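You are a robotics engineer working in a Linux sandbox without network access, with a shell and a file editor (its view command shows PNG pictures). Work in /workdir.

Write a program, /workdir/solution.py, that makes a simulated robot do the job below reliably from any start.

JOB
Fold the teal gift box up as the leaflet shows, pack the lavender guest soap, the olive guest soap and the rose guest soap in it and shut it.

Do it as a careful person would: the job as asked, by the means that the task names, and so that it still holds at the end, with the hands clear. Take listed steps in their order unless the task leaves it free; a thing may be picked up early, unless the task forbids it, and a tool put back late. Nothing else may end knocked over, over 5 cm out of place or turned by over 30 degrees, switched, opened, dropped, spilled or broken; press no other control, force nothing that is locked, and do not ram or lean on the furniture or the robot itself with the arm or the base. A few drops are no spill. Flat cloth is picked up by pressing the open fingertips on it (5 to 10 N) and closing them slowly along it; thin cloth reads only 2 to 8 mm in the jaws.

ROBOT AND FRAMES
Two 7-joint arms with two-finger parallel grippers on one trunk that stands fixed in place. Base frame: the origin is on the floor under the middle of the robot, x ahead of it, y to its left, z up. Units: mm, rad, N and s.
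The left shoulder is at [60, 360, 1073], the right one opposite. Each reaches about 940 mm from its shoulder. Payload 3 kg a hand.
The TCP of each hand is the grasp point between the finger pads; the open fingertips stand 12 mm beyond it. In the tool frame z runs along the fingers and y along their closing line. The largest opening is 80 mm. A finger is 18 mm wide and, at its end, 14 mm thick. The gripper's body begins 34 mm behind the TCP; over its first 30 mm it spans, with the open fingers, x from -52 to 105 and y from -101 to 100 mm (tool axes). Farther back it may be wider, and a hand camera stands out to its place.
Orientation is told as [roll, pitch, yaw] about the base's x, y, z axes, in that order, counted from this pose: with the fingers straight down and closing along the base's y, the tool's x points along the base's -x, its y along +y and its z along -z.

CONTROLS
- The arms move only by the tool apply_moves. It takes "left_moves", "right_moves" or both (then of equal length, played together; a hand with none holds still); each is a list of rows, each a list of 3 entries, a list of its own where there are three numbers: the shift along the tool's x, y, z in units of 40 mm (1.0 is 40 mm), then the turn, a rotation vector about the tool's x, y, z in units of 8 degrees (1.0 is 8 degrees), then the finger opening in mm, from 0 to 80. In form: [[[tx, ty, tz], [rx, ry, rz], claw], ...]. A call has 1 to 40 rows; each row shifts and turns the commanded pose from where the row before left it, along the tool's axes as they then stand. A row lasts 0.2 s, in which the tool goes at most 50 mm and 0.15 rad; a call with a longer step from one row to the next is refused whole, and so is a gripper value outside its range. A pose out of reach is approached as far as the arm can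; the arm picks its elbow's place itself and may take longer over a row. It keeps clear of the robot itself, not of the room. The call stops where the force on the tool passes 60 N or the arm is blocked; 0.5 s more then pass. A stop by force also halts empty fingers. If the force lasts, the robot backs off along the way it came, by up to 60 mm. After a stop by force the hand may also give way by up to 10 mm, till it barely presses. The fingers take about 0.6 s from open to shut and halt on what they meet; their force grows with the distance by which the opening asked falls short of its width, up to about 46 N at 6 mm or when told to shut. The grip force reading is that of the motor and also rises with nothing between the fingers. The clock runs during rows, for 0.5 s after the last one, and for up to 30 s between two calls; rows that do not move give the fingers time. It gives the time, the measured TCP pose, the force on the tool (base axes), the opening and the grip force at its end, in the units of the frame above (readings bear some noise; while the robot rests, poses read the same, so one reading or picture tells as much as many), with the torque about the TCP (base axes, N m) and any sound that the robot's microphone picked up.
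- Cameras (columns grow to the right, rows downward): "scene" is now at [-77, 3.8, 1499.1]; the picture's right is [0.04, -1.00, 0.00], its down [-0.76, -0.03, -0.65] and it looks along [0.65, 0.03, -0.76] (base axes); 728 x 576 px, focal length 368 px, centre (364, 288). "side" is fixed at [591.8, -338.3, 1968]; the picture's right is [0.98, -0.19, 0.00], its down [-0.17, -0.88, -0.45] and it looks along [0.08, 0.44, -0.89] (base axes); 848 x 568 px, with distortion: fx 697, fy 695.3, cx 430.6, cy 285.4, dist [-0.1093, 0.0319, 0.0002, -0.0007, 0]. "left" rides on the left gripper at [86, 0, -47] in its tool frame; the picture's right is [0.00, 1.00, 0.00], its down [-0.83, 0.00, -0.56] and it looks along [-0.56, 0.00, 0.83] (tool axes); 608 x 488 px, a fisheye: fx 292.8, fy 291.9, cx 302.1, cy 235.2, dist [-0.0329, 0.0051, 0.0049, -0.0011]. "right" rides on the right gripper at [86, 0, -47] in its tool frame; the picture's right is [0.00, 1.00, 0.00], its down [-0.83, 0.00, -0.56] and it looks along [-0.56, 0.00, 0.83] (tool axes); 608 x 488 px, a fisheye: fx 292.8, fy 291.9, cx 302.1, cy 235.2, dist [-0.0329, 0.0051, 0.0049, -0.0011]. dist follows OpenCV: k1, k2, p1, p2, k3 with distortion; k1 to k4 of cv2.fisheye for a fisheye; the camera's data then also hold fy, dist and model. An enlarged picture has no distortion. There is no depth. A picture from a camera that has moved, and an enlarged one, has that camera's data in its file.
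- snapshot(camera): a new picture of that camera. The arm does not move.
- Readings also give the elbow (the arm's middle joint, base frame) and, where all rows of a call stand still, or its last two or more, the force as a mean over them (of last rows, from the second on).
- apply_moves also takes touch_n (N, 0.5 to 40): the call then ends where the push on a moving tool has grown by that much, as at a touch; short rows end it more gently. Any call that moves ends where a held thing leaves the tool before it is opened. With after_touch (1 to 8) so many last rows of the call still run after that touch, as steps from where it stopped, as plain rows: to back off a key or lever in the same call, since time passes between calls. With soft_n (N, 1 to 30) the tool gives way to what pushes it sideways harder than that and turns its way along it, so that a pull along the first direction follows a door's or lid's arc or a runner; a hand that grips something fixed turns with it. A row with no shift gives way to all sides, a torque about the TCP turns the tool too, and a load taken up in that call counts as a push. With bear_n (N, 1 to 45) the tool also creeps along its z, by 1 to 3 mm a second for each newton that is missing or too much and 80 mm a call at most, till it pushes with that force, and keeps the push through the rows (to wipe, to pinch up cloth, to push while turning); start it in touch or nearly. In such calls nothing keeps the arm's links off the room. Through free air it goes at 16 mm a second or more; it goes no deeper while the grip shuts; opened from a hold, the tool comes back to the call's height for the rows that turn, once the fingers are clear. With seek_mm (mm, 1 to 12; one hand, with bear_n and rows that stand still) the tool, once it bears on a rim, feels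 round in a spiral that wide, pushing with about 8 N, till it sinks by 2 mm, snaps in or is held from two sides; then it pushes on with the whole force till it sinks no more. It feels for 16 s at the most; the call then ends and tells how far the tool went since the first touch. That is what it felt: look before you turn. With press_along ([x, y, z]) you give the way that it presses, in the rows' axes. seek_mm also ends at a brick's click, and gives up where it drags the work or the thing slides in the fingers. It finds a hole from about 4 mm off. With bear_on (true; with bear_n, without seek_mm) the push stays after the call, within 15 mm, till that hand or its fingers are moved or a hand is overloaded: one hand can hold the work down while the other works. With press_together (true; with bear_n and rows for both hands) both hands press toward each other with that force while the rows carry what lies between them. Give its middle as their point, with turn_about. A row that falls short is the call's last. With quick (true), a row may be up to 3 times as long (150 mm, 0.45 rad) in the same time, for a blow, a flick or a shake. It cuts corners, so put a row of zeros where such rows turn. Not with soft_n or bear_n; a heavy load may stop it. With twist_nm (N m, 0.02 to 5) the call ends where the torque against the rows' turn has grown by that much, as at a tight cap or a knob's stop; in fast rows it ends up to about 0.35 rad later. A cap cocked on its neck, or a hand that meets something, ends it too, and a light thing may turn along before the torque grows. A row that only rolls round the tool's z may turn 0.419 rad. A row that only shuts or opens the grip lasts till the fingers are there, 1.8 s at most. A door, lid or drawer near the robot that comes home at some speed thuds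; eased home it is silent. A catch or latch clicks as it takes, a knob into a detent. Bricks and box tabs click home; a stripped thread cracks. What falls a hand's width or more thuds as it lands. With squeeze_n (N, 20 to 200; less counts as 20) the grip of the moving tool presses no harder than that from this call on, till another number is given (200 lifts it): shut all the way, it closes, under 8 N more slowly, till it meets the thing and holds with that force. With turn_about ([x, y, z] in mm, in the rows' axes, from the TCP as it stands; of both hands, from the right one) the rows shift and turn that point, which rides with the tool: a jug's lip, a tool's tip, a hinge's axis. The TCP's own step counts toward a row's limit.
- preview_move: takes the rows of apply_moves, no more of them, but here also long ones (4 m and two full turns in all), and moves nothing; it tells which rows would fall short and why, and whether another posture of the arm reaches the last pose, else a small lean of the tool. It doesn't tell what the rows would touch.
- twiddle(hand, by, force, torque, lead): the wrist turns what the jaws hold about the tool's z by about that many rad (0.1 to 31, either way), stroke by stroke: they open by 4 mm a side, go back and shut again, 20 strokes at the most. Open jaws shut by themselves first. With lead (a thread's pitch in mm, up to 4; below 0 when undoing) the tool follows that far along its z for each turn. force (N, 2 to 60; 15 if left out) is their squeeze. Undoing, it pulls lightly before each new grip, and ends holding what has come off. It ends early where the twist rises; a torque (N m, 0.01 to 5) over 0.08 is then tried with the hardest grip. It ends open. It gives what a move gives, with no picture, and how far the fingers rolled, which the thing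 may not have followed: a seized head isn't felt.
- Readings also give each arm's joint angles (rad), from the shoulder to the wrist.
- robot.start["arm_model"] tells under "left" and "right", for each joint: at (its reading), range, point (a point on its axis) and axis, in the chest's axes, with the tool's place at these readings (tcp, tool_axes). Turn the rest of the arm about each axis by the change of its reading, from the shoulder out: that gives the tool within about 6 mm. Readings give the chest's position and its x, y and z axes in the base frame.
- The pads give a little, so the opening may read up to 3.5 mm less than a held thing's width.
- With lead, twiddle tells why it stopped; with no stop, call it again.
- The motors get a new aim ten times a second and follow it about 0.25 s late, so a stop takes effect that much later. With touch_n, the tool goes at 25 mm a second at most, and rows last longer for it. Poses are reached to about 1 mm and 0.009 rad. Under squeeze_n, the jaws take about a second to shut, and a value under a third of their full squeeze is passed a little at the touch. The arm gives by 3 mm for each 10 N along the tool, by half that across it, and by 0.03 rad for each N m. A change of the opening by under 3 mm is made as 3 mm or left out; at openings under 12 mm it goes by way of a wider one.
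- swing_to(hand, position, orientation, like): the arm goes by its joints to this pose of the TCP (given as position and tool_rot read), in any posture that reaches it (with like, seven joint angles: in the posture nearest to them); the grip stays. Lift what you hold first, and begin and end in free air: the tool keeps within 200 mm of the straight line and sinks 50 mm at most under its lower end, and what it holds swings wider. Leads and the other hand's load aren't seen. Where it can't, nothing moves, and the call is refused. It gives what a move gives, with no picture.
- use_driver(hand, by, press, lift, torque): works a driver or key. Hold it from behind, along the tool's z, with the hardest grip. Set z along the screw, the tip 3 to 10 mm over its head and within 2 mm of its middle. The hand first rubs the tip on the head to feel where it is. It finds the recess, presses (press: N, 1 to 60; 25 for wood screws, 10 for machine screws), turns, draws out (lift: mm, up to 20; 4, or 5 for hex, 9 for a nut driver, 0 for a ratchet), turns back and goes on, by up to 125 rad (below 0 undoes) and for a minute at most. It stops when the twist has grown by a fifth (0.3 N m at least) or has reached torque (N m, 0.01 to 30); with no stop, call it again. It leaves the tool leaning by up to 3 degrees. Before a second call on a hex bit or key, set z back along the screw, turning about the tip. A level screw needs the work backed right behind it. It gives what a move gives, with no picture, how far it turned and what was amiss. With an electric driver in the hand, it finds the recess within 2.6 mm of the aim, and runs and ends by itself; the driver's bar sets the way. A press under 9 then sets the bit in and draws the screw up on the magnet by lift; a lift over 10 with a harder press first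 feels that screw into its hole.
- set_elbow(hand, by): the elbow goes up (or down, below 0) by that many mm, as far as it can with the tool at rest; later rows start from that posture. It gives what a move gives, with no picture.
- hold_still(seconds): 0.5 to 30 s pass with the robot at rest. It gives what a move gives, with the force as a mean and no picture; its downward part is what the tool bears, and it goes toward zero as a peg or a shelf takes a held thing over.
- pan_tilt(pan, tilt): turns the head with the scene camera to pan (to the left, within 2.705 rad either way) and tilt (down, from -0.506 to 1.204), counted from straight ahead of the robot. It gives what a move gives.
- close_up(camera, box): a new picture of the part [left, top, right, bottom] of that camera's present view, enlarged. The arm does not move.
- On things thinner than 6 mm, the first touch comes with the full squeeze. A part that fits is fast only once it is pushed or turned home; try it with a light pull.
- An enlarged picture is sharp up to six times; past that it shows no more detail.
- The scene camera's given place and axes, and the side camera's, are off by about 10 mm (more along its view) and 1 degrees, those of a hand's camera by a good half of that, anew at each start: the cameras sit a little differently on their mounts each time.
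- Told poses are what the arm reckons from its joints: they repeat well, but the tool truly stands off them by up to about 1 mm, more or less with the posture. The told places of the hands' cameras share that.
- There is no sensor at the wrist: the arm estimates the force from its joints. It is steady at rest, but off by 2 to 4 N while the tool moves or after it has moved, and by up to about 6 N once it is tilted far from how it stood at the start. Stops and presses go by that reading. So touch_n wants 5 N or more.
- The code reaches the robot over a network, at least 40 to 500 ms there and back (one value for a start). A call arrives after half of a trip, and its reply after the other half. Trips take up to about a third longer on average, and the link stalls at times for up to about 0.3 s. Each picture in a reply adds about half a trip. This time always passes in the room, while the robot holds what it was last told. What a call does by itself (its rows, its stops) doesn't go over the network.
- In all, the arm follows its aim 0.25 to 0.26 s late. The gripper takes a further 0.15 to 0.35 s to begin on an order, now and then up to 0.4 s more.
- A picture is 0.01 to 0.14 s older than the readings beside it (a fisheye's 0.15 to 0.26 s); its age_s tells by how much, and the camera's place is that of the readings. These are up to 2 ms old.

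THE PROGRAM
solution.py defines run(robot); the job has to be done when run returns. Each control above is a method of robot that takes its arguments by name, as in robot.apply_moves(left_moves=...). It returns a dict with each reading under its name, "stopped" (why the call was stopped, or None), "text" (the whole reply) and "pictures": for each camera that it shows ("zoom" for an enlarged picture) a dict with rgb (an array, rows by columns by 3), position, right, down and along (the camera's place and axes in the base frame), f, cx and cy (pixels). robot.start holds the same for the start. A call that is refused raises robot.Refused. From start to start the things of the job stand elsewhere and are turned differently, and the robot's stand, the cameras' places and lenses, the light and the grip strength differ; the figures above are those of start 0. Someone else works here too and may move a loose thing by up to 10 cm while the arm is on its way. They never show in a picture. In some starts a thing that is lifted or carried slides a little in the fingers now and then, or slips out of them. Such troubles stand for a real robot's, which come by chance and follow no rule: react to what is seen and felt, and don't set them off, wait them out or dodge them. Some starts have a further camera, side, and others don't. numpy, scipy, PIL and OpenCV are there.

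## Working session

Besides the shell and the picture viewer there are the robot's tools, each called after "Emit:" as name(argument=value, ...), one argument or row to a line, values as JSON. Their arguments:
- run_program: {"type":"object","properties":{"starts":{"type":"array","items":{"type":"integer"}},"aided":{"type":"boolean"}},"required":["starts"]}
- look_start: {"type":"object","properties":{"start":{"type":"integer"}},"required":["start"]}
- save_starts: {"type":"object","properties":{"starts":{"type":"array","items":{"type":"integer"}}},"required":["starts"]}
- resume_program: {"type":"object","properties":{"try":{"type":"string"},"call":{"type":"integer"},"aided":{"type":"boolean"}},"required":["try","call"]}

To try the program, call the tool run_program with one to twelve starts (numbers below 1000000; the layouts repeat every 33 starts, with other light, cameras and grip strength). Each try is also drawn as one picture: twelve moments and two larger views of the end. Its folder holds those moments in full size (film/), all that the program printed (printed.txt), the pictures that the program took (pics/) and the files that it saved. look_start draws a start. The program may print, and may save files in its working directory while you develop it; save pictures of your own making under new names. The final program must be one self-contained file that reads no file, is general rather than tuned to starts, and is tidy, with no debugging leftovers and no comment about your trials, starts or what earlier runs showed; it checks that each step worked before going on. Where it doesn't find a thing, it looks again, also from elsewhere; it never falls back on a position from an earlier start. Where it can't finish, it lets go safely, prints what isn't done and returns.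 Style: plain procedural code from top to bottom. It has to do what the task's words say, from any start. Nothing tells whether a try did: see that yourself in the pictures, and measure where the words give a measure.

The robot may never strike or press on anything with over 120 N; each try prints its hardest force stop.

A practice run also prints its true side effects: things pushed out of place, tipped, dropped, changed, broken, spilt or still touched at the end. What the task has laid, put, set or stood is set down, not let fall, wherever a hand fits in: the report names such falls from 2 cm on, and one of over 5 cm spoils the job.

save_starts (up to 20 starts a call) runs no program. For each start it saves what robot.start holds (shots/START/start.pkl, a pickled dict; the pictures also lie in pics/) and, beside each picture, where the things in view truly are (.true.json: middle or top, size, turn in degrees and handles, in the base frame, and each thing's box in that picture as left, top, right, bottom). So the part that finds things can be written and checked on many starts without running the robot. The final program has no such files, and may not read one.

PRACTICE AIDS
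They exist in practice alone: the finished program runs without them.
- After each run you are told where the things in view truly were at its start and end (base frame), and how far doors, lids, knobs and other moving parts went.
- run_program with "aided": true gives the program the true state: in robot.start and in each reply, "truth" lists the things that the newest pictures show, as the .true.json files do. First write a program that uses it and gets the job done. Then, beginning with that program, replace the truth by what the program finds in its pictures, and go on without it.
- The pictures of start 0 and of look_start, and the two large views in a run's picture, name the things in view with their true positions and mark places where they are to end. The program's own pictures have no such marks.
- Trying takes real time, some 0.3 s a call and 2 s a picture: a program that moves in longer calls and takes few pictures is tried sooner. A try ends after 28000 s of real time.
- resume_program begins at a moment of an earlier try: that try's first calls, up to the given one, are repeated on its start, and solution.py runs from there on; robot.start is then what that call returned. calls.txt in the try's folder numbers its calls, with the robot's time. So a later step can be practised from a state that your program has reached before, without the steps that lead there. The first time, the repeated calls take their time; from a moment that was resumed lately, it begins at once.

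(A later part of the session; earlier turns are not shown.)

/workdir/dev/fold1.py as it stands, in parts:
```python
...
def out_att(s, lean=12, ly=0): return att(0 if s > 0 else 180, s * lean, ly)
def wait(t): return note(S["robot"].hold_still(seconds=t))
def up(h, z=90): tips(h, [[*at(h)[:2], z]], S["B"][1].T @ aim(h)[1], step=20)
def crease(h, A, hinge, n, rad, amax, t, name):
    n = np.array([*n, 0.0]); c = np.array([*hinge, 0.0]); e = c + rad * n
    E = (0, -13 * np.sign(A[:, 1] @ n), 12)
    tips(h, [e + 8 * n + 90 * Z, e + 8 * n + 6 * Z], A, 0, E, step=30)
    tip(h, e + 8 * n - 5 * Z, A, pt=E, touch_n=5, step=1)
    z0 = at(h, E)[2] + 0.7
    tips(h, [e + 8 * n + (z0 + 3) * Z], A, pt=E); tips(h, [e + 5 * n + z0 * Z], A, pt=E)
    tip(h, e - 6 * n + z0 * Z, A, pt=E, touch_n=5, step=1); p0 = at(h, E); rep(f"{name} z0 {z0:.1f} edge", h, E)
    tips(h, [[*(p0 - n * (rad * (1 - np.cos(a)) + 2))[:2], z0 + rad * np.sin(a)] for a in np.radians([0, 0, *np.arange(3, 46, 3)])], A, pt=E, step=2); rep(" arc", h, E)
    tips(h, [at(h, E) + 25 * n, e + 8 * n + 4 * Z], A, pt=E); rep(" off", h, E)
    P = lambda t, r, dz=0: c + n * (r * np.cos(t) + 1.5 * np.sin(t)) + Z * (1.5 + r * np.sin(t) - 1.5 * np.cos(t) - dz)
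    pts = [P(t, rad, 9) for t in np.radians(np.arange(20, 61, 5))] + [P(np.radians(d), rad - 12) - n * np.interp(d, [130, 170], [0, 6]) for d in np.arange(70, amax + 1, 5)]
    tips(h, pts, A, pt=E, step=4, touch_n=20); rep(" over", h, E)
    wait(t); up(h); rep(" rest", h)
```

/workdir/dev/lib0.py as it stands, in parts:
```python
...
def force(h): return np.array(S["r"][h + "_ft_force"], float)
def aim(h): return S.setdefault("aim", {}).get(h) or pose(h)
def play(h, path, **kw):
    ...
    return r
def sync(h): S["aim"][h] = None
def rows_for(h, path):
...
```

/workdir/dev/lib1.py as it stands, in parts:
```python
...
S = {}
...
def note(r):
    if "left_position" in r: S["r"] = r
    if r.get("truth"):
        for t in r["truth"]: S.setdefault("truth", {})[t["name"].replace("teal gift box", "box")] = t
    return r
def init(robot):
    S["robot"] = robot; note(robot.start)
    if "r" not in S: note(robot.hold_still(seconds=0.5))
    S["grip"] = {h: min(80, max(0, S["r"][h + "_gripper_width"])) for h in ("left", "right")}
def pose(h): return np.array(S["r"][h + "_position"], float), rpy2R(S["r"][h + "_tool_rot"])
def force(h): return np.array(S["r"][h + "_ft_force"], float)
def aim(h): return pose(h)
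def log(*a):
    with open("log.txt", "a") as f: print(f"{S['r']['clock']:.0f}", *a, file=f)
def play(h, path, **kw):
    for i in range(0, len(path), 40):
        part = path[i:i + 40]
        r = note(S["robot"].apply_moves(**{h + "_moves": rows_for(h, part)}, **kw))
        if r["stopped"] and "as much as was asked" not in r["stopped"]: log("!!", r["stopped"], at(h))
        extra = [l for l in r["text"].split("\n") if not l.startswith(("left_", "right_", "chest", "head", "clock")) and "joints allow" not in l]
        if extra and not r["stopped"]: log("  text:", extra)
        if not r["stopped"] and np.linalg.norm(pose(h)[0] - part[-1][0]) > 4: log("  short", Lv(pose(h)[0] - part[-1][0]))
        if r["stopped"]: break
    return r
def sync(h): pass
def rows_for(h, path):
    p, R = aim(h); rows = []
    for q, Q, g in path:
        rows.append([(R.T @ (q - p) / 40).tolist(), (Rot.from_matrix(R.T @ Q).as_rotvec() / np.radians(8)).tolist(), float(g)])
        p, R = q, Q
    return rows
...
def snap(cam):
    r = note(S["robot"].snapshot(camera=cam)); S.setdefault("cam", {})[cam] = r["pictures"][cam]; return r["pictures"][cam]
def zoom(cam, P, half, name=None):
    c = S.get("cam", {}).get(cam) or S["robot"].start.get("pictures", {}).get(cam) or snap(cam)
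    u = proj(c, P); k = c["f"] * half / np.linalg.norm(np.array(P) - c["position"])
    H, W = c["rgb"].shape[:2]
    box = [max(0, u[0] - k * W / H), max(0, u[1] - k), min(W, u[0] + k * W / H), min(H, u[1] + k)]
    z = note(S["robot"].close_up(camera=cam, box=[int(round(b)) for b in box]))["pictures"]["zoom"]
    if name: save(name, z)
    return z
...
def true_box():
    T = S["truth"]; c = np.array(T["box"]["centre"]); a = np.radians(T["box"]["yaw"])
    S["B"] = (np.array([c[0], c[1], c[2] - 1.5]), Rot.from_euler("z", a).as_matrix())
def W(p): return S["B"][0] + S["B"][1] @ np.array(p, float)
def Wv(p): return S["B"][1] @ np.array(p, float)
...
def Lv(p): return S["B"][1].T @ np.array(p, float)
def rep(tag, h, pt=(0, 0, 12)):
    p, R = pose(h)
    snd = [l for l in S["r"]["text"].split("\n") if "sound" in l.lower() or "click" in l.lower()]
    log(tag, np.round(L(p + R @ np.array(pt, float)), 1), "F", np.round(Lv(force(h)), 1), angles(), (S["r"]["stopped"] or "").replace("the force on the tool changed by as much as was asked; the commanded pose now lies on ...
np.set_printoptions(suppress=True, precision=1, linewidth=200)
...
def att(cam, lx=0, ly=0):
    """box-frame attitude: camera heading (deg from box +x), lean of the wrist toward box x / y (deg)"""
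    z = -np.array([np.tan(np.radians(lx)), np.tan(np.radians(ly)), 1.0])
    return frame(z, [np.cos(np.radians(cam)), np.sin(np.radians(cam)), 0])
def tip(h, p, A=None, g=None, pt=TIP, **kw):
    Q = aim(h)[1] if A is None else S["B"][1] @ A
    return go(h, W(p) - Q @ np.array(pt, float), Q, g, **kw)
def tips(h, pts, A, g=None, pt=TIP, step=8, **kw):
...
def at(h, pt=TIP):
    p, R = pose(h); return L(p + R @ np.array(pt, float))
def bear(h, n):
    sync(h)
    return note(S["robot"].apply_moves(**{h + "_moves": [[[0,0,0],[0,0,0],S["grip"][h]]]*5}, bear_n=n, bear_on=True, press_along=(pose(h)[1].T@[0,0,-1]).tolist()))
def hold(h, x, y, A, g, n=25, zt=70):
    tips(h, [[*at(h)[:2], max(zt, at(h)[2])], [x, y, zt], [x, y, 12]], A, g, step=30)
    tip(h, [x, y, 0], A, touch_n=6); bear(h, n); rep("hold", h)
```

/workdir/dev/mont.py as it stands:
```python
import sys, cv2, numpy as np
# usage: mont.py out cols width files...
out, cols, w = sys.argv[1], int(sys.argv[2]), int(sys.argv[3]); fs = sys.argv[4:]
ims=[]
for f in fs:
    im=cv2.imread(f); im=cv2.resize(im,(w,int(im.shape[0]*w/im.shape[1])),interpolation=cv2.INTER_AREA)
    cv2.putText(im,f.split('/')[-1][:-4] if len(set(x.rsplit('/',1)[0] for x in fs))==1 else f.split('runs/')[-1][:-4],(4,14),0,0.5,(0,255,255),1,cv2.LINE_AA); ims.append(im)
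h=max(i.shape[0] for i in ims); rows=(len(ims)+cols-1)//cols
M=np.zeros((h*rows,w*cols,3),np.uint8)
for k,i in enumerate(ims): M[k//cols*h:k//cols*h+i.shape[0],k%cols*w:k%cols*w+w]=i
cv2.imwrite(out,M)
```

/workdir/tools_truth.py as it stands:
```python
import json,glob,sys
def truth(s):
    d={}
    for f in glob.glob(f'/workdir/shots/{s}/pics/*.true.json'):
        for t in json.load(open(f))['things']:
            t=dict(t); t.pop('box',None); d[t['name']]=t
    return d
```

Emit:
resume_program(
  try="015_start3",
  call=109,
  aided=true,
)

```text
start 3: the program ran to its end; ended at 309 s after 13 calls; force stops 1, the hardest at 72 N; side effects: none; picture: runs/017_start3/film.png
truly, at the start (base frame, mm): teal gift box middle [502.0, -53.0, 750.0], turned -85.0 degrees; lavender guest soap middle [589.0, -343.0, 769.0], turned 93.0 degrees; teal gift box inside top [504.0, -53.0, 751.0], turned -85.0 degrees; olive guest soap middle [517.0, -342.0, 769.0], turned 90.0 degrees; rose guest soap middle [445.0, -341.0, 769.0], turned 87.0 degrees; soap drying board middle [517.0, -342.0, 753.0], turned 90.0 degrees; hand towel middle [384.0, -671.0, 1181.0], its own corners [[267.0, -643.0, 1053.0], [495.0, -712.0, 1055.0], [499.0, -689.0, 1063.0], [273.0, -633.0, 1064.0]], 6% lying open; teal gift box front wall middle [417.0, -60.0, 750.0], turned to -0.0 degrees (shut 90.0, open 0.0); teal gift box wall top middle [389.0, -62.0, 750.0], turned to -0.0 degrees (shut 90.0, open 0.0); teal gift box left side middle [493.0, 67.0, 750.0], turned to 0.0 degrees (shut 90.0, open 0.0); teal gift box back wall middle [588.0, -46.0, 750.0], turned to -0.0 degrees (shut 90.0, open 0.0); teal gift box left front ear middle [405.0, 60.0, 750.0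], turned to -0.0 degrees (shut 90.0, open 0.0); teal gift box inner wall middle [363.0, -64.0, 750.0], turned to -0.0 degrees (shut 90.0, open 0.0); teal gift box left back ear middle [577.0, 74.0, 750.0], turned to 0.0 degrees (shut 90.0, open 0.0); teal gift box right side middle [512.0, -173.0, 750.0], turned to 0.0 degrees (shut 90.0, open 0.0); teal gift box right front ear middle [425.0, -180.0, 750.0], turned to -0.0 degrees (shut 90.0, open 0.0)
truly, at the end (base frame, mm): teal gift box middle [542.0, -56.0, 750.0], turned -92.0 degrees; lavender guest soap middle [589.0, -343.0, 769.0], turned 93.0 degrees; teal gift box inside top [543.0, -56.0, 751.0], turned -92.0 degrees; olive guest soap middle [517.0, -342.0, 769.0], turned 90.0 degrees; rose guest soap middle [445.0, -341.0, 769.0], turned 87.0 degrees; teal gift box left side middle [545.0, 41.0, 774.0], turned to 89.4 degrees (shut 90.0, open 0.0); teal gift box left back ear middle [603.0, 12.0, 774.0], turned to 88.7 degrees (shut 90.0, open 0.0); teal gift box right front ear middle [481.0, -121.0, 774.0], turned to 89.6 degrees (shut 90.0, open 0.0); soap drying board middle [517.0, -342.0, 753.0], turned 90.0 degrees; teal gift box right side middle [538.0, -153.0, 774.0], turned to 89.4 degrees (shut 90.0, open 0.0); teal gift box left front ear middle [485.0, 14.0, 774.0], turned to 89.6 degrees (shut 90.0, open 0.0); teal gift box left lid wing middle [714.0, 48.0, 750.0], turned to 0.0 degrees (shut 90.0, open 0.0); teal gift box wall top middle [483.0, -54.0, 798.0], turned to 91.0 degrees (shut 90.0, open 0.0); teal gift box front wall middle [480.0, -54.0, 774.0], turned to 89.4 degrees (shut 90.0, open 0.0); teal gift box right back ear middle [597.0, -128.0, 774.0], turned to 91.4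 degrees (shut 90.0, open 0.0); teal gift box inner wall middle [487.0, -54.0, 774.0], turned to 88.2 degrees (shut 90.0, open 0.0)
truly, parts that move: teal gift box front wall turns from 90 (shut) to 0 (open) degrees: -0 at the start, -0 to 90.5 on the way, 89.4 at the end; teal gift box wall top turns from 90 (shut) to 0 (open) degrees: -0 at the start, -0 to 93.9 on the way, 91 at the end; teal gift box left side turns from 90 (shut) to 0 (open) degrees: 0 at the start, 0 to 90.6 on the way, 89.4 at the end; teal gift box back wall turns from 90 (shut) to 0 (open) degrees: -0 at the start, -0 to 1.3 on the way, -0 at the end; teal gift box left front ear turns from 90 (shut) to 0 (open) degrees: -0 at the start, -0 to 90.9 on the way, 89.6 at the end; teal gift box inner wall turns from 90 (shut) to 0 (open) degrees: -0 at the start, -1.4 to 106 on the way, 88.2 at the end; teal gift box left back ear turns from 90 (shut) to 0 (open) degrees: 0 at the start, 0 to 89.1 on the way, 88.7 at the end; teal gift box right side turns from 90 (shut) to 0 (open) degrees: 0 at the start, 0 to 90.5 on the way, 89.4 at the end
[-0.283, 0.579, 0.614, 2.426, -0.719, 0.232, -0.592]
right_elbow: [293.0, -377.9, 1301.0]
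right joints allow a turn about the tool's z of: [4.014, -3.316]
chest position: [-1.1, 0.2, 1073.0]
chest axes: [[1.0, 0.0, 0.0011], [0.0, 1.0, -0.0002], [-0.0011, 0.0002, 1.0]]
head pan, tilt: [-0.316, 0.878]
```

```bash
cd /workdir; d=$(ls -d runs/* | tail -1); cut -c1-230 $d/log.txt; tail -1 $d/calls.txt; python3 dev/mont.py pics/a.png 1 600 $d/z*.png
```

```text
287 !! stopped in row 4 (right hand): the held thing left the tool; the commanded pose is now the measured one [ 66.1 -52.8  13.6]
287 pinch 27.5 2.1 [ 66.1 -52.8  13.6] F [-3.6 -2.5  0. ] LS=89 RS=89 LFE=90 RFE=90 LBE=89 RBE=92 FW=88 WT=87 IW=69 BW=0 LW=0 box=[538, -57, 750] -93 t0 stopped in row 4 (right hand): the held thing left the tool; the commanded po
290 pinch 19.4 7.6 [ 65.8 -55.1  14.6] F [-3.6 -2.1  1.6] FW=89 WT=83 IW=82 BW=1 box=[539, -57, 750] -92 t1 
292 pinch 17.0 16.9 [ 66.1 -55.4  15.1] F [-3.2 -2.4  2. ] LS=88 RS=88 WT=77 IW=91 box=[539, -57, 751] -92 t1 
294 pinch 15.7 16.9 [ 66.6 -57.7  13.8] F [-2.4 -0.6  3.1] LFE=91 RFE=91 FW=90 WT=73 IW=96 BW=0 box=[537, -57, 750] -92 t0 
296 down 12.7 16.1 [ 65.7 -59.1  13.6] F [-0.3 -6.  13.7] WT=69 IW=105 BW=-0 box=[537, -57, 750] -93 t0 
298 down 9.2 37.9 [ 65.4 -58.6  12.9] F [ 0.  -9.8 23.9] LS=89 RS=89 LFE=90 RFE=90 WT=74 IW=106 box=[539, -56, 750] -92 t0 
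300   short [-0.7 -0.4  4.8]
300 down 9.2 37.9 [ 65.3 -58.4  12.8] F [  2.1 -15.9  40. ]  
302   short [-0.7 -0.2  5.4]
302 down 9.3 38.0 [ 65.3 -58.2  12.4] F [  0.3 -16.7  51.2] WT=78 IW=103 
304 !! stopped in row 3 (right hand): the force on the tool passed its limit at 72 N (the readings are from after the stop); the commanded pose is now the measured one [ 66.5 -54.6   7.5]
304 open 26.3 0.1 [ 66.5 -54.6   7.5] F [-2.5 -5.   5.2] RBE=91 WT=91 IW=88 box=[542, -56, 750] -92 t0 stopped in row 3 (right hand): the force on the tool passed its limit at 72 N (the readings are from after the stop); the comma
306   text: ['stops so far: 1, the hardest at 72 N']
308   text: ['stops so far: 1, the hardest at 72 N']
308 end [199.8 -99.2 150.5] F [-1.  -1.8 -0.5] FW=89 
308 end [199.8 -99.2 150.5] F [-1.  -1.8 -0.5]  
122 308.8 s close_up
```

```bash
cd /workdir/dev; python3 - <<'E'
s=open('lib1.py').read()
a=s.index('def play'); b=s.index('def sync')
s=s[:a]+'''def play(h, path, **kw):
    for i in range(0, len(path), 40):
        part = path[i:i + 40]
        r = note(S["robot"].apply_moves(**{h + "_moves": rows_for(h, part)}, **kw))
        extra = [l for l in r["text"].split("\\n") if not l.startswith(("left_", "right_", "chest", "head", "clock", "stops so")) and "joints allow" not in l and "as much as was asked" not in l]
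        if extra: log("  text:", extra, [k for k in r if not k.startswith(("left", "right", "chest", "head"))])
        err = np.linalg.norm(pose(h)[0] - part[-1][0]); short = err > 3 + 0.35 * np.linalg.norm(force(h))
        if short and not r["stopped"]: log("  short", Lv(pose(h)[0] - part[-1][0]))
        S["aim"][h] = None if r["stopped"] or short or "bear_n" in kw or "soft_n" in kw or np.linalg.norm(force(h)) < 6 and err > 1.5 else part[-1][:2]
        if r["stopped"]: break
    return r
'''+s[b:]
s=s.replace('def aim(h): return pose(h)','def aim(h): return S.setdefault("aim", {}).get(h) or pose(h)').replace('def sync(h): pass','def sync(h): S["aim"][h] = None')
s=s.replace('''(S["r"]["stopped"] or "").replace("the force on the tool changed by as much as was asked; the commanded pose now lies on the row's line, as far along as the tool got","touch"), *snd)''','''"STOP" if S["r"]["stopped"] else "")''')
open('lib1.py','w').write(s)
E
cat > e10.py <<'E'
def run(robot):
    init(robot); snap("scene"); true_box(); h = "right"; A = att(0, 10); x = 66
    def st(t): rep(f"{t} {S['r'][h + '_gripper_width']} {S['r'][h + '_grasp_force']}", h)
    tips(h, [[x, at(h)[1], 14]], A, 0); st("pinch"); true_box()
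    B = out_att(-1, 5); y = at(h)[1]
    tips("left", [[-40, y, 120], [-40, y, 60]], B, 0, step=30); tip("left", [-40, y, 45], B, touch_n=6, step=1.5); rep("top", "left")
    bear("left", 25); rep("bear", "left")
    tips(h, [at(h)], A, 30); st("open"); rep("left", "left")
    up(h); up("left"); tip("left", [-200, 50, 150]); true_box(); A = att(0)
    tips(h, [[0, -58, 90], [0, -58, 30]], A, 40); tips(h, [[0, -58, 30]], A, 0); st("grip")
    tips(h, [[-50, -135, 30]], A, 0); rep("pulled", h); tips(h, [at(h)], A, 40); up(h); tip(h, [200, 0, 150]); snap("scene"); true_box()
    hold("left", -65, 175, out_att(-1), 50, 25, 100)
    crease("right", att(270), (92, 182), (1, 0), 40, 170, 5, "RW"); snap("right")
    up("left"); tip("left", [-200, 180, 100], att(270), 0)
    hold("right", 65, 175, out_att(1), 50, 25, 100); snap("left")
    crease("left", att(270), (-92, 182), (-1, 0), 40, 170, 5, "LW")
    up("right"); tip("right", [200, 250, 100], att(0), 0)
    hold("left", -10, 124, att(270, 0, -14), 80, 25, 100); snap("right")
    crease("right", att(0), (40, 222.7), (0, 1), 40, 178, 5, "FL")
    up("left"); tip("right", [250, 50, 150]); tip("left", [-250, 50, 150])
    zoom("scene", W([0, 160, 20]), 110, "z1"); rep("end", h)
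E
cat lib1.py fold1.py e10.py > ../solution.py
```

```text
(no output)
```

Emit:
resume_program(
  try="015_start3",
  call=109,
  aided=true,
)

```text
start 3: the program ran to its end; ended at 466 s after 66 calls; force stops 1, the hardest at 60 N; side effects: none; picture: runs/018_start3/film.png
truly, at the start (base frame, mm): teal gift box middle [502.0, -53.0, 750.0], turned -85.0 degrees; lavender guest soap middle [589.0, -343.0, 769.0], turned 93.0 degrees; teal gift box inside top [504.0, -53.0, 751.0], turned -85.0 degrees; olive guest soap middle [517.0, -342.0, 769.0], turned 90.0 degrees; rose guest soap middle [445.0, -341.0, 769.0], turned 87.0 degrees; soap drying board middle [517.0, -342.0, 753.0], turned 90.0 degrees; hand towel middle [384.0, -671.0, 1181.0], its own corners [[267.0, -643.0, 1053.0], [495.0, -712.0, 1055.0], [499.0, -689.0, 1063.0], [273.0, -633.0, 1064.0]], 6% lying open; teal gift box front wall middle [417.0, -60.0, 750.0], turned to -0.0 degrees (shut 90.0, open 0.0); teal gift box wall top middle [389.0, -62.0, 750.0], turned to -0.0 degrees (shut 90.0, open 0.0); teal gift box left side middle [493.0, 67.0, 750.0], turned to 0.0 degrees (shut 90.0, open 0.0); teal gift box back wall middle [588.0, -46.0, 750.0], turned to -0.0 degrees (shut 90.0, open 0.0); teal gift box left front ear middle [405.0, 60.0, 750.0], turned to -0.0 degrees (shut 90.0, open 0.0); teal gift box inner wall middle [363.0, -64.0, 750.0], turned to -0.0 degrees (shut 90.0, open 0.0); teal gift box left back ear middle [577.0, 74.0, 750.0], turned to 0.0 degrees (shut 90.0, open 0.0); teal gift box right side middle [512.0, -173.0, 750.0], turned to 0.0 degrees (shut 90.0, open 0.0); teal gift box right front ear middle [425.0, -180.0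, 750.0], turned to -0.0 degrees (shut 90.0, open 0.0)
truly, at the end (base frame, mm): teal gift box middle [475.0, -5.0, 750.0], turned -92.0 degrees; lavender guest soap middle [589.0, -343.0, 769.0], turned 93.0 degrees; teal gift box inside top [477.0, -5.0, 751.0], turned -92.0 degrees; olive guest soap middle [517.0, -342.0, 769.0], turned 90.0 degrees; rose guest soap middle [445.0, -341.0, 769.0], turned 87.0 degrees; teal gift box right lid wing middle [640.0, -101.0, 767.0], turned to 98.2 degrees (shut 90.0, open 0.0); teal gift box lid middle [641.0, -12.0, 750.0], turned to 0.0 degrees (shut 90.0, open 0.0); teal gift box right back ear middle [530.0, -77.0, 774.0], turned to 91.3 degrees (shut 90.0, open 0.0); teal gift box lid flap middle [717.0, -15.0, 750.0], turned to 0.3 degrees (shut 90.0, open 0.0); teal gift box back wall middle [561.0, -8.0, 750.0], turned to -0.0 degrees (shut 90.0, open 0.0); teal gift box right side middle [471.0, -101.0, 774.0], turned to 89.1 degrees (shut 90.0, open 0.0); teal gift box left side middle [479.0, 92.0, 774.0], turned to 89.1 degrees (shut 90.0, open 0.0); teal gift box left back ear middle [537.0, 63.0, 774.0], turned to 88.6 degrees (shut 90.0, open 0.0); teal gift box left lid wing middle [649.0, 96.0, 757.0], turned to 25.0 degrees (shut 90.0, open 0.0); teal gift box wall top middle [417.0, -2.0, 798.0], turned to 86.5 degrees (shut 90.0, open 0.0); teal gift box inner wall middle [420.0, -2.0, 775.0], turned to 92.6 degrees (shut 90.0, open 0.0)
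truly, parts that move: teal gift box front wall turns from 90 (shut) to 0 (open) degrees: -0 at the start, -0 to 90.6 on the way, 89.4 at the end; teal gift box wall top turns from 90 (shut) to 0 (open) degrees: -0 at the start, -0 to 88 on the way, 86.5 at the end; teal gift box left side turns from 90 (shut) to 0 (open) degrees: 0 at the start, 0 to 89.2 on the way, 89.1 at the end; teal gift box back wall turns from 90 (shut) to 0 (open) degrees: -0 at the start, -0.1 to 0.2 on the way, -0 at the end; teal gift box left front ear turns from 90 (shut) to 0 (open) degrees: -0 at the start, -0 to 90.1 on the way, 89.6 at the end; teal gift box inner wall turns from 90 (shut) to 0 (open) degrees: -0 at the start, -0 to 108.3 on the way, 92.6 at the end; teal gift box left back ear turns from 90 (shut) to 0 (open) degrees: 0 at the start, 0 to 88.8 on the way, 88.6 at the end; teal gift box right side turns from 90 (shut) to 0 (open) degrees: 0 at the start, 0 to 89.2 on the way, 89.1 at the end
```

```bash
cd /workdir; d=$(ls -d runs/* | tail -1); cut -c1-260 $d/log.txt; tail -1 $d/calls.txt; python3 dev/mont.py pics/a.png 1 600 $d/z*.png
```

```text
287 pinch 9.2 37.7 [ 66.1 -51.5  14. ] F [-2.3 -4.7  1.3] LS=88 RS=88 LFE=90 RFE=90 LBE=89 RBE=91 FW=90 WT=72 IW=108 BW=-0 box=[546, -57, 750] -92 t0 
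293 top [-38.9 -57.8  53.9] F [ 0.2 -0.8  1.5] BW=0 STOP
295 bear [-39.  -57.6  53.1] F [-4.6 -5.4 26.1] BW=-0 
296   text: ['heard: click, click'] ['stopped', 'text', 'clock', 'heard', 'truth', 'pictures']
296 open 30.2 0.0 [ 64.9 -59.6  13.8] F [-2.8 -3.8 -0.4] LS=89 RS=89 FW=91 WT=87 IW=92 
296 left [-39.1 -56.7  51.6] F [-3.5 -5.1 25. ]  
299   short [ -0.8  -1.  -10.5]
308 grip 9.5 38.0 [  0.4 -59.2  29.9] F [-0.7 -1.4  1.1] FW=90 WT=88 IW=93 BW=0 LW=0 box=[547, -57, 750] -92 t0 
311 pulled [ -49.8 -135.9   30.4] F [-1.4 -3.1  0.2] box=[472, -4, 750] -92 t0 
324 hold [-64.5 175.9   4.8] F [-3.2 -8.5 24.1] BW=-0 LID=0 RW=0 FL=0 
336 RW z0 1.3 edge [131.3 181.8   0.9] F [ 1.1 -2.6  0.8]  STOP
343  arc [120.6 182.5  27.9] F [ 2.7 -0.7 -1. ] LW=1 RW=41 
346  off [136.9 181.8   4.9] F [-1.6 -2.4 -1.5] RW=16 
354  over [ 61.  183.1  10.3] F [ 6.6 -5.2  5.9] RW=166 
362  rest [ 73.6 183.8  89.3] F [-1.4 -3.  -0.2] RW=98 
366   short [ -0.2  -1.  -12.8]
379 hold [ 65.  176.2   4.2] F [  0.1 -11.6  25. ] box=[473, -4, 750] -92 t0 
389 LW z0 1.2 edge [-133.1  181.3    0.8] F [ 0.3 -0.5  0.2] WT=86 LW=0 STOP
397  arc [-119.6  181.9   29.8] F [ 1.1 -1.5  0.1] LW=6 
400  off [-140.5  181.8    3.7] F [ 0.4 -0.4  0. ]  
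403  over [-118.1  183.8   32.4] F [-3.9 -2.1  1. ] LW=50 box=[474, -4, 750] -92 t0 STOP
411  rest [-129.2  182.9   88.5] F [ 0.8 -1.3 -0.1] LW=25 
413   short [  0.8  -1.1 -11.9]
421 hold [ -9.6 124.3   5.2] F [-6.5 -8.3 25. ] box=[475, -4, 750] -92 t0 
433 FL z0 0.8 edge [ 39.8 266.4   1. ] F [ 0.2 -1.3  0.7]  STOP
440  arc [ 41.8 259.6  31.9] F [-0.6 14.2  1.3] LID=8 FL=14 box=[474, -4, 750] -93 t0 
443  off [ 39.9 270.6   3.7] F [-0.5 -2.9  1.9] LID=0 FL=0 box=[475, -4, 750] -93 t0 
451  over [ 42.8 207.   25.2] F [-0.6 -0.   0.5]  STOP
459  rest [ 42.4 218.9  89.7] F [-0.7 -1.9 -1.5]  
461   short [ -1.7  -1.4 -15.5]
463   text: ['stopped in row 4 (left hand): the force on the tool passed its limit at 60 N (the readings are from after the stop); the commanded pose is now the measured one'] ['stopped', 'text', 'clock', 'stops so far', 'stopped in row 4 (left hand)', 'truth'
465   short [-2.7 -3.7 -2. ]
465 end [ 95.1 188.1 106.4] F [-2.7 -4.5  0.7] box=[475, -5, 750] -92 t0 
175 465.8 s close_up
```

```bash
cd /workdir/dev; grep -n " 3[67][0-9]\." ../runs/018_start3/calls.txt
python3 - <<'E'
s=open('fold1.py').read()
a=s.index('def crease')
s=s[:a]+'''def still(h, k=5): return {h + "_moves": [[[0, 0, 0], [0, 0, 0], S["grip"][h]]] * k}
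def lift(h, A, E, hinge, n, rad, top, name, g=0, push=12):
    n = np.array([*n, 0.0]); c = np.array([*hinge, 0.0]); e = c + rad * n
    tips(h, [e + 6 * n + 90 * Z, e + 6 * n + 6 * Z], A, g, E, step=30)
    tip(h, e + 6 * n - 5 * Z, A, pt=E, touch_n=5, step=1); rep(name + " table", h, E)
    sync(h); note(S["robot"].apply_moves(**still(h, 6), bear_n=push, press_along=(pose(h)[1].T @ Wv(-n)).tolist()))
    p0 = at(h, E); rep(" edge", h, E)
    tips(h, [p0 - n * rad * (1 - np.cos(a)) + Z * rad * np.sin(a) for a in np.radians(np.arange(3, top + 1, 3))], S["B"][1].T @ pose(h)[1], pt=E, step=4); rep(" arc", h, E)
    tips(h, [at(h, E) + 30 * n], A, pt=E); sync(h); rep(" off", h, E)
def crease(h, A, hinge, n, rad, amax, t, name, g=0):
    n3 = np.array([*n, 0.0]); c = np.array([*hinge, 0.0]); e = c + rad * n3
    E = (*(-np.round(A.T @ n3)[:2] * [8.7, 13]), 12)
    lift(h, A, E, hinge, n, rad, 45, name, g); n = n3
    P = lambda t, r, dz=0: c + n * (r * np.cos(t) + 1.5 * np.sin(t)) + Z * (1.5 + r * np.sin(t) - 1.5 * np.cos(t) - dz)
    pts = [e + 8 * n + 4 * Z] + [P(t, rad, 9) for t in np.radians(np.arange(20, 61, 5))] + [P(np.radians(d), rad - 12) - n * np.interp(d, [130, 170], [0, 6]) for d in np.arange(70, amax + 1, 5)]
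    tips(h, pts, A, pt=E, step=5, touch_n=20); rep(" over", h, E)
    wait(t); up(h); rep(" rest", h)
'''
open('fold1.py','w').write(s)
E
cat > e11.py <<'E'
def run(robot):
    init(robot); snap("scene"); true_box(); snap("left"); S["grip"]["right"] = 50
    crease("left", att(270), (-92, 182), (-1, 0), 40, 170, 5, "LW")
    up("right"); tip("right", [200, 250, 100], att(0), 0); tip("right", [50, 280, 100], att(90), 0); true_box()
    hold("left", 0, 150, att(270, 0, -14), 80, 25, 100); snap("right")
    crease("right", att(90), (0, 222.7), (0, 1), 40, 130, 5, "FL", 30)
    up("left"); tip("left", [-250, 150, 150]); tip("right", [250, 200, 150]); 
    zoom("scene", W([0, 160, 20]), 110, "z1"); rep("end", "left")
E
cat lib1.py fold1.py e11.py > ../solution.py
```

```text
138:138 362.4 s apply_moves
139:139 362.9 s snapshot
140:140 365.9 s apply_moves
141:141 370.2 s apply_moves
142:142 375.4 s apply_moves
143:143 376.9 s apply_moves
144:144 379.0 s apply_moves
145:145 379.5 s snapshot
```

Emit:
resume_program(
  try="018_start3",
  call=145,
  aided=true,
)

```text
start 3: the program crashed; ended at 446 s after 24 calls; force stops 1, the hardest at 73 N; side effects: gift box lid is still touched; picture: runs/019_start3/film.png
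truly, at the start (base frame, mm): teal gift box middle [502.0, -53.0, 750.0], turned -85.0 degrees; lavender guest soap middle [589.0, -343.0, 769.0], turned 93.0 degrees; teal gift box inside top [504.0, -53.0, 751.0], turned -85.0 degrees; olive guest soap middle [517.0, -342.0, 769.0], turned 90.0 degrees; rose guest soap middle [445.0, -341.0, 769.0], turned 87.0 degrees; soap drying board middle [517.0, -342.0, 753.0], turned 90.0 degrees; hand towel middle [384.0, -671.0, 1181.0], its own corners [[267.0, -643.0, 1053.0], [495.0, -712.0, 1055.0], [499.0, -689.0, 1063.0], [273.0, -633.0, 1064.0]], 6% lying open; teal gift box front wall middle [417.0, -60.0, 750.0], turned to -0.0 degrees (shut 90.0, open 0.0); teal gift box wall top middle [389.0, -62.0, 750.0], turned to -0.0 degrees (shut 90.0, open 0.0); teal gift box left side middle [493.0, 67.0, 750.0], turned to 0.0 degrees (shut 90.0, open 0.0); teal gift box back wall middle [588.0, -46.0, 750.0], turned to -0.0 degrees (shut 90.0, open 0.0); teal gift box left front ear middle [405.0, 60.0, 750.0], turned to -0.0 degrees (shut 90.0, open 0.0); teal gift box inner wall middle [363.0, -64.0, 750.0], turned to -0.0 degrees (shut 90.0, open 0.0); teal gift box left back ear middle [577.0, 74.0, 750.0], turned to 0.0 degrees (shut 90.0, open 0.0); teal gift box right side middle [512.0, -173.0, 750.0], turned to 0.0 degrees (shut 90.0, open 0.0); teal gift box right front ear middle [425.0, -180.0, 750.0], turned to -0.0 degrees (shut 90.0, open 0.0)
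truly, at the end (base frame, mm): teal gift box middle [474.0, -5.0, 750.0], turned -92.0 degrees; lavender guest soap middle [589.0, -343.0, 769.0], turned 93.0 degrees; teal gift box inside top [475.0, -6.0, 751.0], turned -92.0 degrees; olive guest soap middle [517.0, -342.0, 769.0], turned 90.0 degrees; rose guest soap middle [445.0, -341.0, 769.0], turned 87.0 degrees; teal gift box lid middle [640.0, -11.0, 750.0], turned to 0.0 degrees (shut 90.0, open 0.0); teal gift box back wall middle [559.0, -8.0, 750.0], turned to -0.0 degrees (shut 90.0, open 0.0); teal gift box left lid wing middle [646.0, 78.0, 767.0], turned to 98.9 degrees (shut 90.0, open 0.0); teal gift box lid flap middle [716.0, -14.0, 750.0], turned to 0.1 degrees (shut 90.0, open 0.0); teal gift box right lid wing middle [640.0, -101.0, 767.0], turned to 98.2 degrees (shut 90.0, open 0.0); teal gift box left back ear middle [535.0, 62.0, 774.0], turned to 88.6 degrees (shut 90.0, open 0.0); teal gift box right back ear middle [529.0, -77.0, 774.0], turned to 91.3 degrees (shut 90.0, open 0.0); teal gift box left side middle [477.0, 91.0, 774.0], turned to 89.1 degrees (shut 90.0, open 0.0); teal gift box right side middle [470.0, -102.0, 774.0], turned to 89.1 degrees (shut 90.0, open 0.0); teal gift box inner wall middle [419.0, -4.0, 775.0], turned to 92.6 degrees (shut 90.0, open 0.0); teal gift box wall top middle [415.0, -3.0, 798.0], turned to 86.5 degrees (shut 90.0, open 0.0)
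truly, parts that move: teal gift box front wall turns from 90 (shut) to 0 (open) degrees: -0 at the start, -0 to 90.6 on the way, 89.4 at the end; teal gift box wall top turns from 90 (shut) to 0 (open) degrees: -0 at the start, -0 to 88 on the way, 86.5 at the end; teal gift box left side turns from 90 (shut) to 0 (open) degrees: 0 at the start, 0 to 89.2 on the way, 89.1 at the end; teal gift box back wall turns from 90 (shut) to 0 (open) degrees: -0 at the start, -0.1 to 0.2 on the way, -0 at the end; teal gift box left front ear turns from 90 (shut) to 0 (open) degrees: -0 at the start, -0 to 90.1 on the way, 89.6 at the end; teal gift box inner wall turns from 90 (shut) to 0 (open) degrees: -0 at the start, -0 to 108.3 on the way, 92.6 at the end; teal gift box left back ear turns from 90 (shut) to 0 (open) degrees: 0 at the start, 0 to 88.8 on the way, 88.6 at the end; teal gift box right side turns from 90 (shut) to 0 (open) degrees: 0 at the start, 0 to 89.2 on the way, 89.1 at the end
Traceback (most recent call last):
  File "solution.py", line 148, in run
    crease("right", att(90), (0, 222.7), (0, 1), 40, 130, 5, "FL", 30)
    ~~~~~~^^^^^^^^^^^^^^^^^^^^^^^^^^^^^^^^^^^^^^^^^^^^^^^^^^^^^^^^^^^^
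  File "solution.py", line 141, in crease
    tips(h, pts, A, pt=E, step=5, touch_n=20); rep(" over", h, E)
    ~~~~^^^^^^^^^^^^^^^^^^^^^^^^^^^^^^^^^^^^^
  File "solution.py", line 112, in tips
    return play(h, path, **kw)
  File "solution.py", line 24, in play
    r = note(S["robot"].apply_moves(**{h + "_moves": rows_for(h, part)}, **kw))
             ~~~~~~~~~~~~~~~~~~~~~~^^^^^^^^^^^^^^^^^^^^^^^^^^^^^^^^^^^^^^^^^^^
Refused: row 1 steps farther than a row can; nothing moved
```

```bash
cd /workdir; d=$(ls -d runs/* | tail -1); cut -c1-260 $d/log.txt; tail -1 $d/calls.txt; python3 dev/mont.py pics/a.png 1 600 $d/z*.png
```

```text
386 LW table [-137.4  182.2    0.5] F [0.3 0.  2. ] LS=89 RS=89 RFE=90 LBE=89 RBE=91 IW=93 BW=-0 LID=0 LW=1 RW=98 FL=0 box=[473, -4, 750] -92 t0 STOP
388  edge [-132.4  182.1    0.4] F [-11.5  -1.4   4. ]  
392  arc [-118.7  182.6   29.8] F [-7.1 -2.3  3.4] LW=49 
394   short [ 6.3  0.5 -0. ]
394  off [-142.3  183.    29.9] F [ 0.2 -1.7 -1.1] LW=22 
403  over [-60.4 183.4  10.7] F [-4.8 -0.9  4. ] LW=167 box=[474, -4, 750] -92 t0 
411  rest [-73.7 183.9  89.4] F [ 1.  -1.2  0.4] LW=99 
413   short [  1.   -0.5 -12.9]
421   text: ['left hand out of reach, approached as far as the arm can: row 4 (row 4: the arm would meet the other arm; short by 3.0 mm and 0.0 rad)'] ['stopped', 'text', 'clock', 'truth', 'pictures']
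421   short [-28.1  13.4  87.1]
428 hold [ -1.7 151.4   5.2] F [-6.4 -7.8 26.4] WT=86 box=[474, -5, 750] -92 t0 
433   text: ['right hand out of reach, approached as far as the arm can: row 4 (row 4: the arm would meet the other arm; short by 19.0 mm and 0.0 rad)', 'the left wrist leant on something, up to 17 N', 'stopped in row 5 (left hand): the force on the tool passe
434   text: ['the right forearm leant on something, up to 5 N', 'stopped in row 2 (left hand): the arm was blocked (hand on the other arm); the commanded pose is now the measured one'] ['stopped', 'text', 'clock', 'the right forearm leant on something, up to 5
434 FL table [ -1.7 268.2  63.1] F [-1.  -2.7  1.3] box=[473, -5, 750] -92 t0 STOP
437  edge [ -2.  255.   63.1] F [-1.8 -2.7 -0.7]  STOP
441   text: ['stopped in row 15 (left hand): the arm was blocked (hand on something outside); the commanded pose is now the measured one'] ['stopped', 'text', 'clock', 'stops so far', 'stopped in row 15 (left hand)', 'truth', 'pictures']
441  arc [ -1.6 245.5  89.1] F [-1.3 -4.2  0. ] box=[474, -5, 750] -92 t0 STOP
443  off [ -0.4 275.4  88.7] F [-1.3 -3.6  1.9]  
445   text: ['right hand out of reach, approached as far as the arm can: row 4 (row 4: the arm would meet the other arm; short by 4.0 mm and 0.0 rad)'] ['stopped', 'text', 'clock', 'stops so far', 'truth', 'pictures']
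445   short [-0.3 65.1 46.1]
168 445.0 s apply_moves[ WARN:0@0.008] global loadsave.cpp:275 findDecoder imread_('runs/019_start3/z*.png'): can't open/read file: check file path/integrity
Traceback (most recent call last):
  File "/workdir/dev/mont.py", line 6, in <module>
    im=cv2.imread(f); im=cv2.resize(im,(w,int(im.shape[0]*w/im.shape[1])),interpolation=cv2.INTER_AREA)
                                              ^^^^^^^^
AttributeError: 'NoneType' object has no attribute 'shape'
```

```bash
cd /workdir/dev; cat r2.py; cd ..; python3 - <<'E'
from tools_truth import truth
for s in range(20):
    t=truth(s); g=lambda n:(t[n]['centre'][:2]+[t[n].get('yaw')]) if n in t else None
    print(s,g('teal gift box'),g('soap drying board'),[(k,v['centre'][:2]) for k,v in t.items() if not any(w in k for w in ('teal','soap','towel'))])
E
```

```text
from lib0 import *
import sys; sys.path.append('..')
from tools_truth import truth
out=[]
s_=0.36
for s in range(20):
    p=pickle.load(open(f'../shots/{s}/start.pkl','rb')); c=p['pictures']['scene']; z=truth(s)['teal gift box']['centre'][2]
    X=np.arange(1200,250,-1/s_); Y=np.arange(850,-550,-1/s_); yy,xx=np.meshgrid(Y,X)
    q=proj(c,np.stack([xx,yy,xx*0+z],-1)).astype(np.float32)
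    im=cv2.remap(c['rgb'],q[...,0],q[...,1],cv2.INTER_LINEAR)[...,::-1].copy()
    f=lambda x,y:(int((850-y)*s_),int((1200-x)*s_))
    for y in(360,-360): cv2.circle(im,f(60,y),int(780*s_),(0,0,255),1)
    for x in (400,600,800): cv2.line(im,f(x,850),f(x,-550),(255,255,255),1)
    for y in (0,200): cv2.line(im,f(1200,y),f(250,y),(255,255,255),1)
    cv2.putText(im,str(s),(5,25),0,0.9,(0,255,255),2); out.append(im)
cv2.imwrite('../pics/a.png',np.vstack([np.hstack(out[i:i+4]) for i in range(0,20,4)]))
0 [627.0, 318.0, -25.0] None []
1 [531.0, 290.0, -78.0] None []
2 [520.0, 352.0, 23.0] None []
3 [502.0, -53.0, -85.0] [517.0, -342.0, 90.0] []
4 [683.0, 279.0, -175.0] [816.0, -77.0, 104.0] []
5 [680.0, -30.0, 20.0] [576.0, -271.0, -105.0] []
6 [673.0, 318.0, -162.0] [745.0, -55.0, -88.0] []
7 [696.0, 344.0, 43.0] None []
8 [684.0, 201.0, -4.0] [689.0, -169.0, -6.0] []
9 [604.0, 285.0, 6.0] [643.0, -23.0, 133.0] []
10 [583.0, 199.0, -34.0] [540.0, -173.0, 140.0] []
11 [645.0, 329.0, 47.0] [720.0, -30.0, -58.0] []
12 [657.0, 175.0, 16.0] None []
13 [626.0, 175.0, -83.0] [776.0, -77.0, -22.0] []
14 [600.0, -25.0, -34.0] [630.0, -336.0, -71.0] []
15 [561.0, 67.0, -127.0] [554.0, -249.0, -150.0] []
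16 [551.0, 91.0, 106.0] [480.0, -239.0, 67.0] []
17 [552.0, 159.0, 18.0] None []
18 [519.0, 292.0, -7.0] [540.0, -35.0, -87.0] []
19 [578.0, 254.0, 20.0] [703.0, -11.0, -38.0] []
```

```bash
cd /workdir/dev; python3 r2.py
```

```text
(no output)
```

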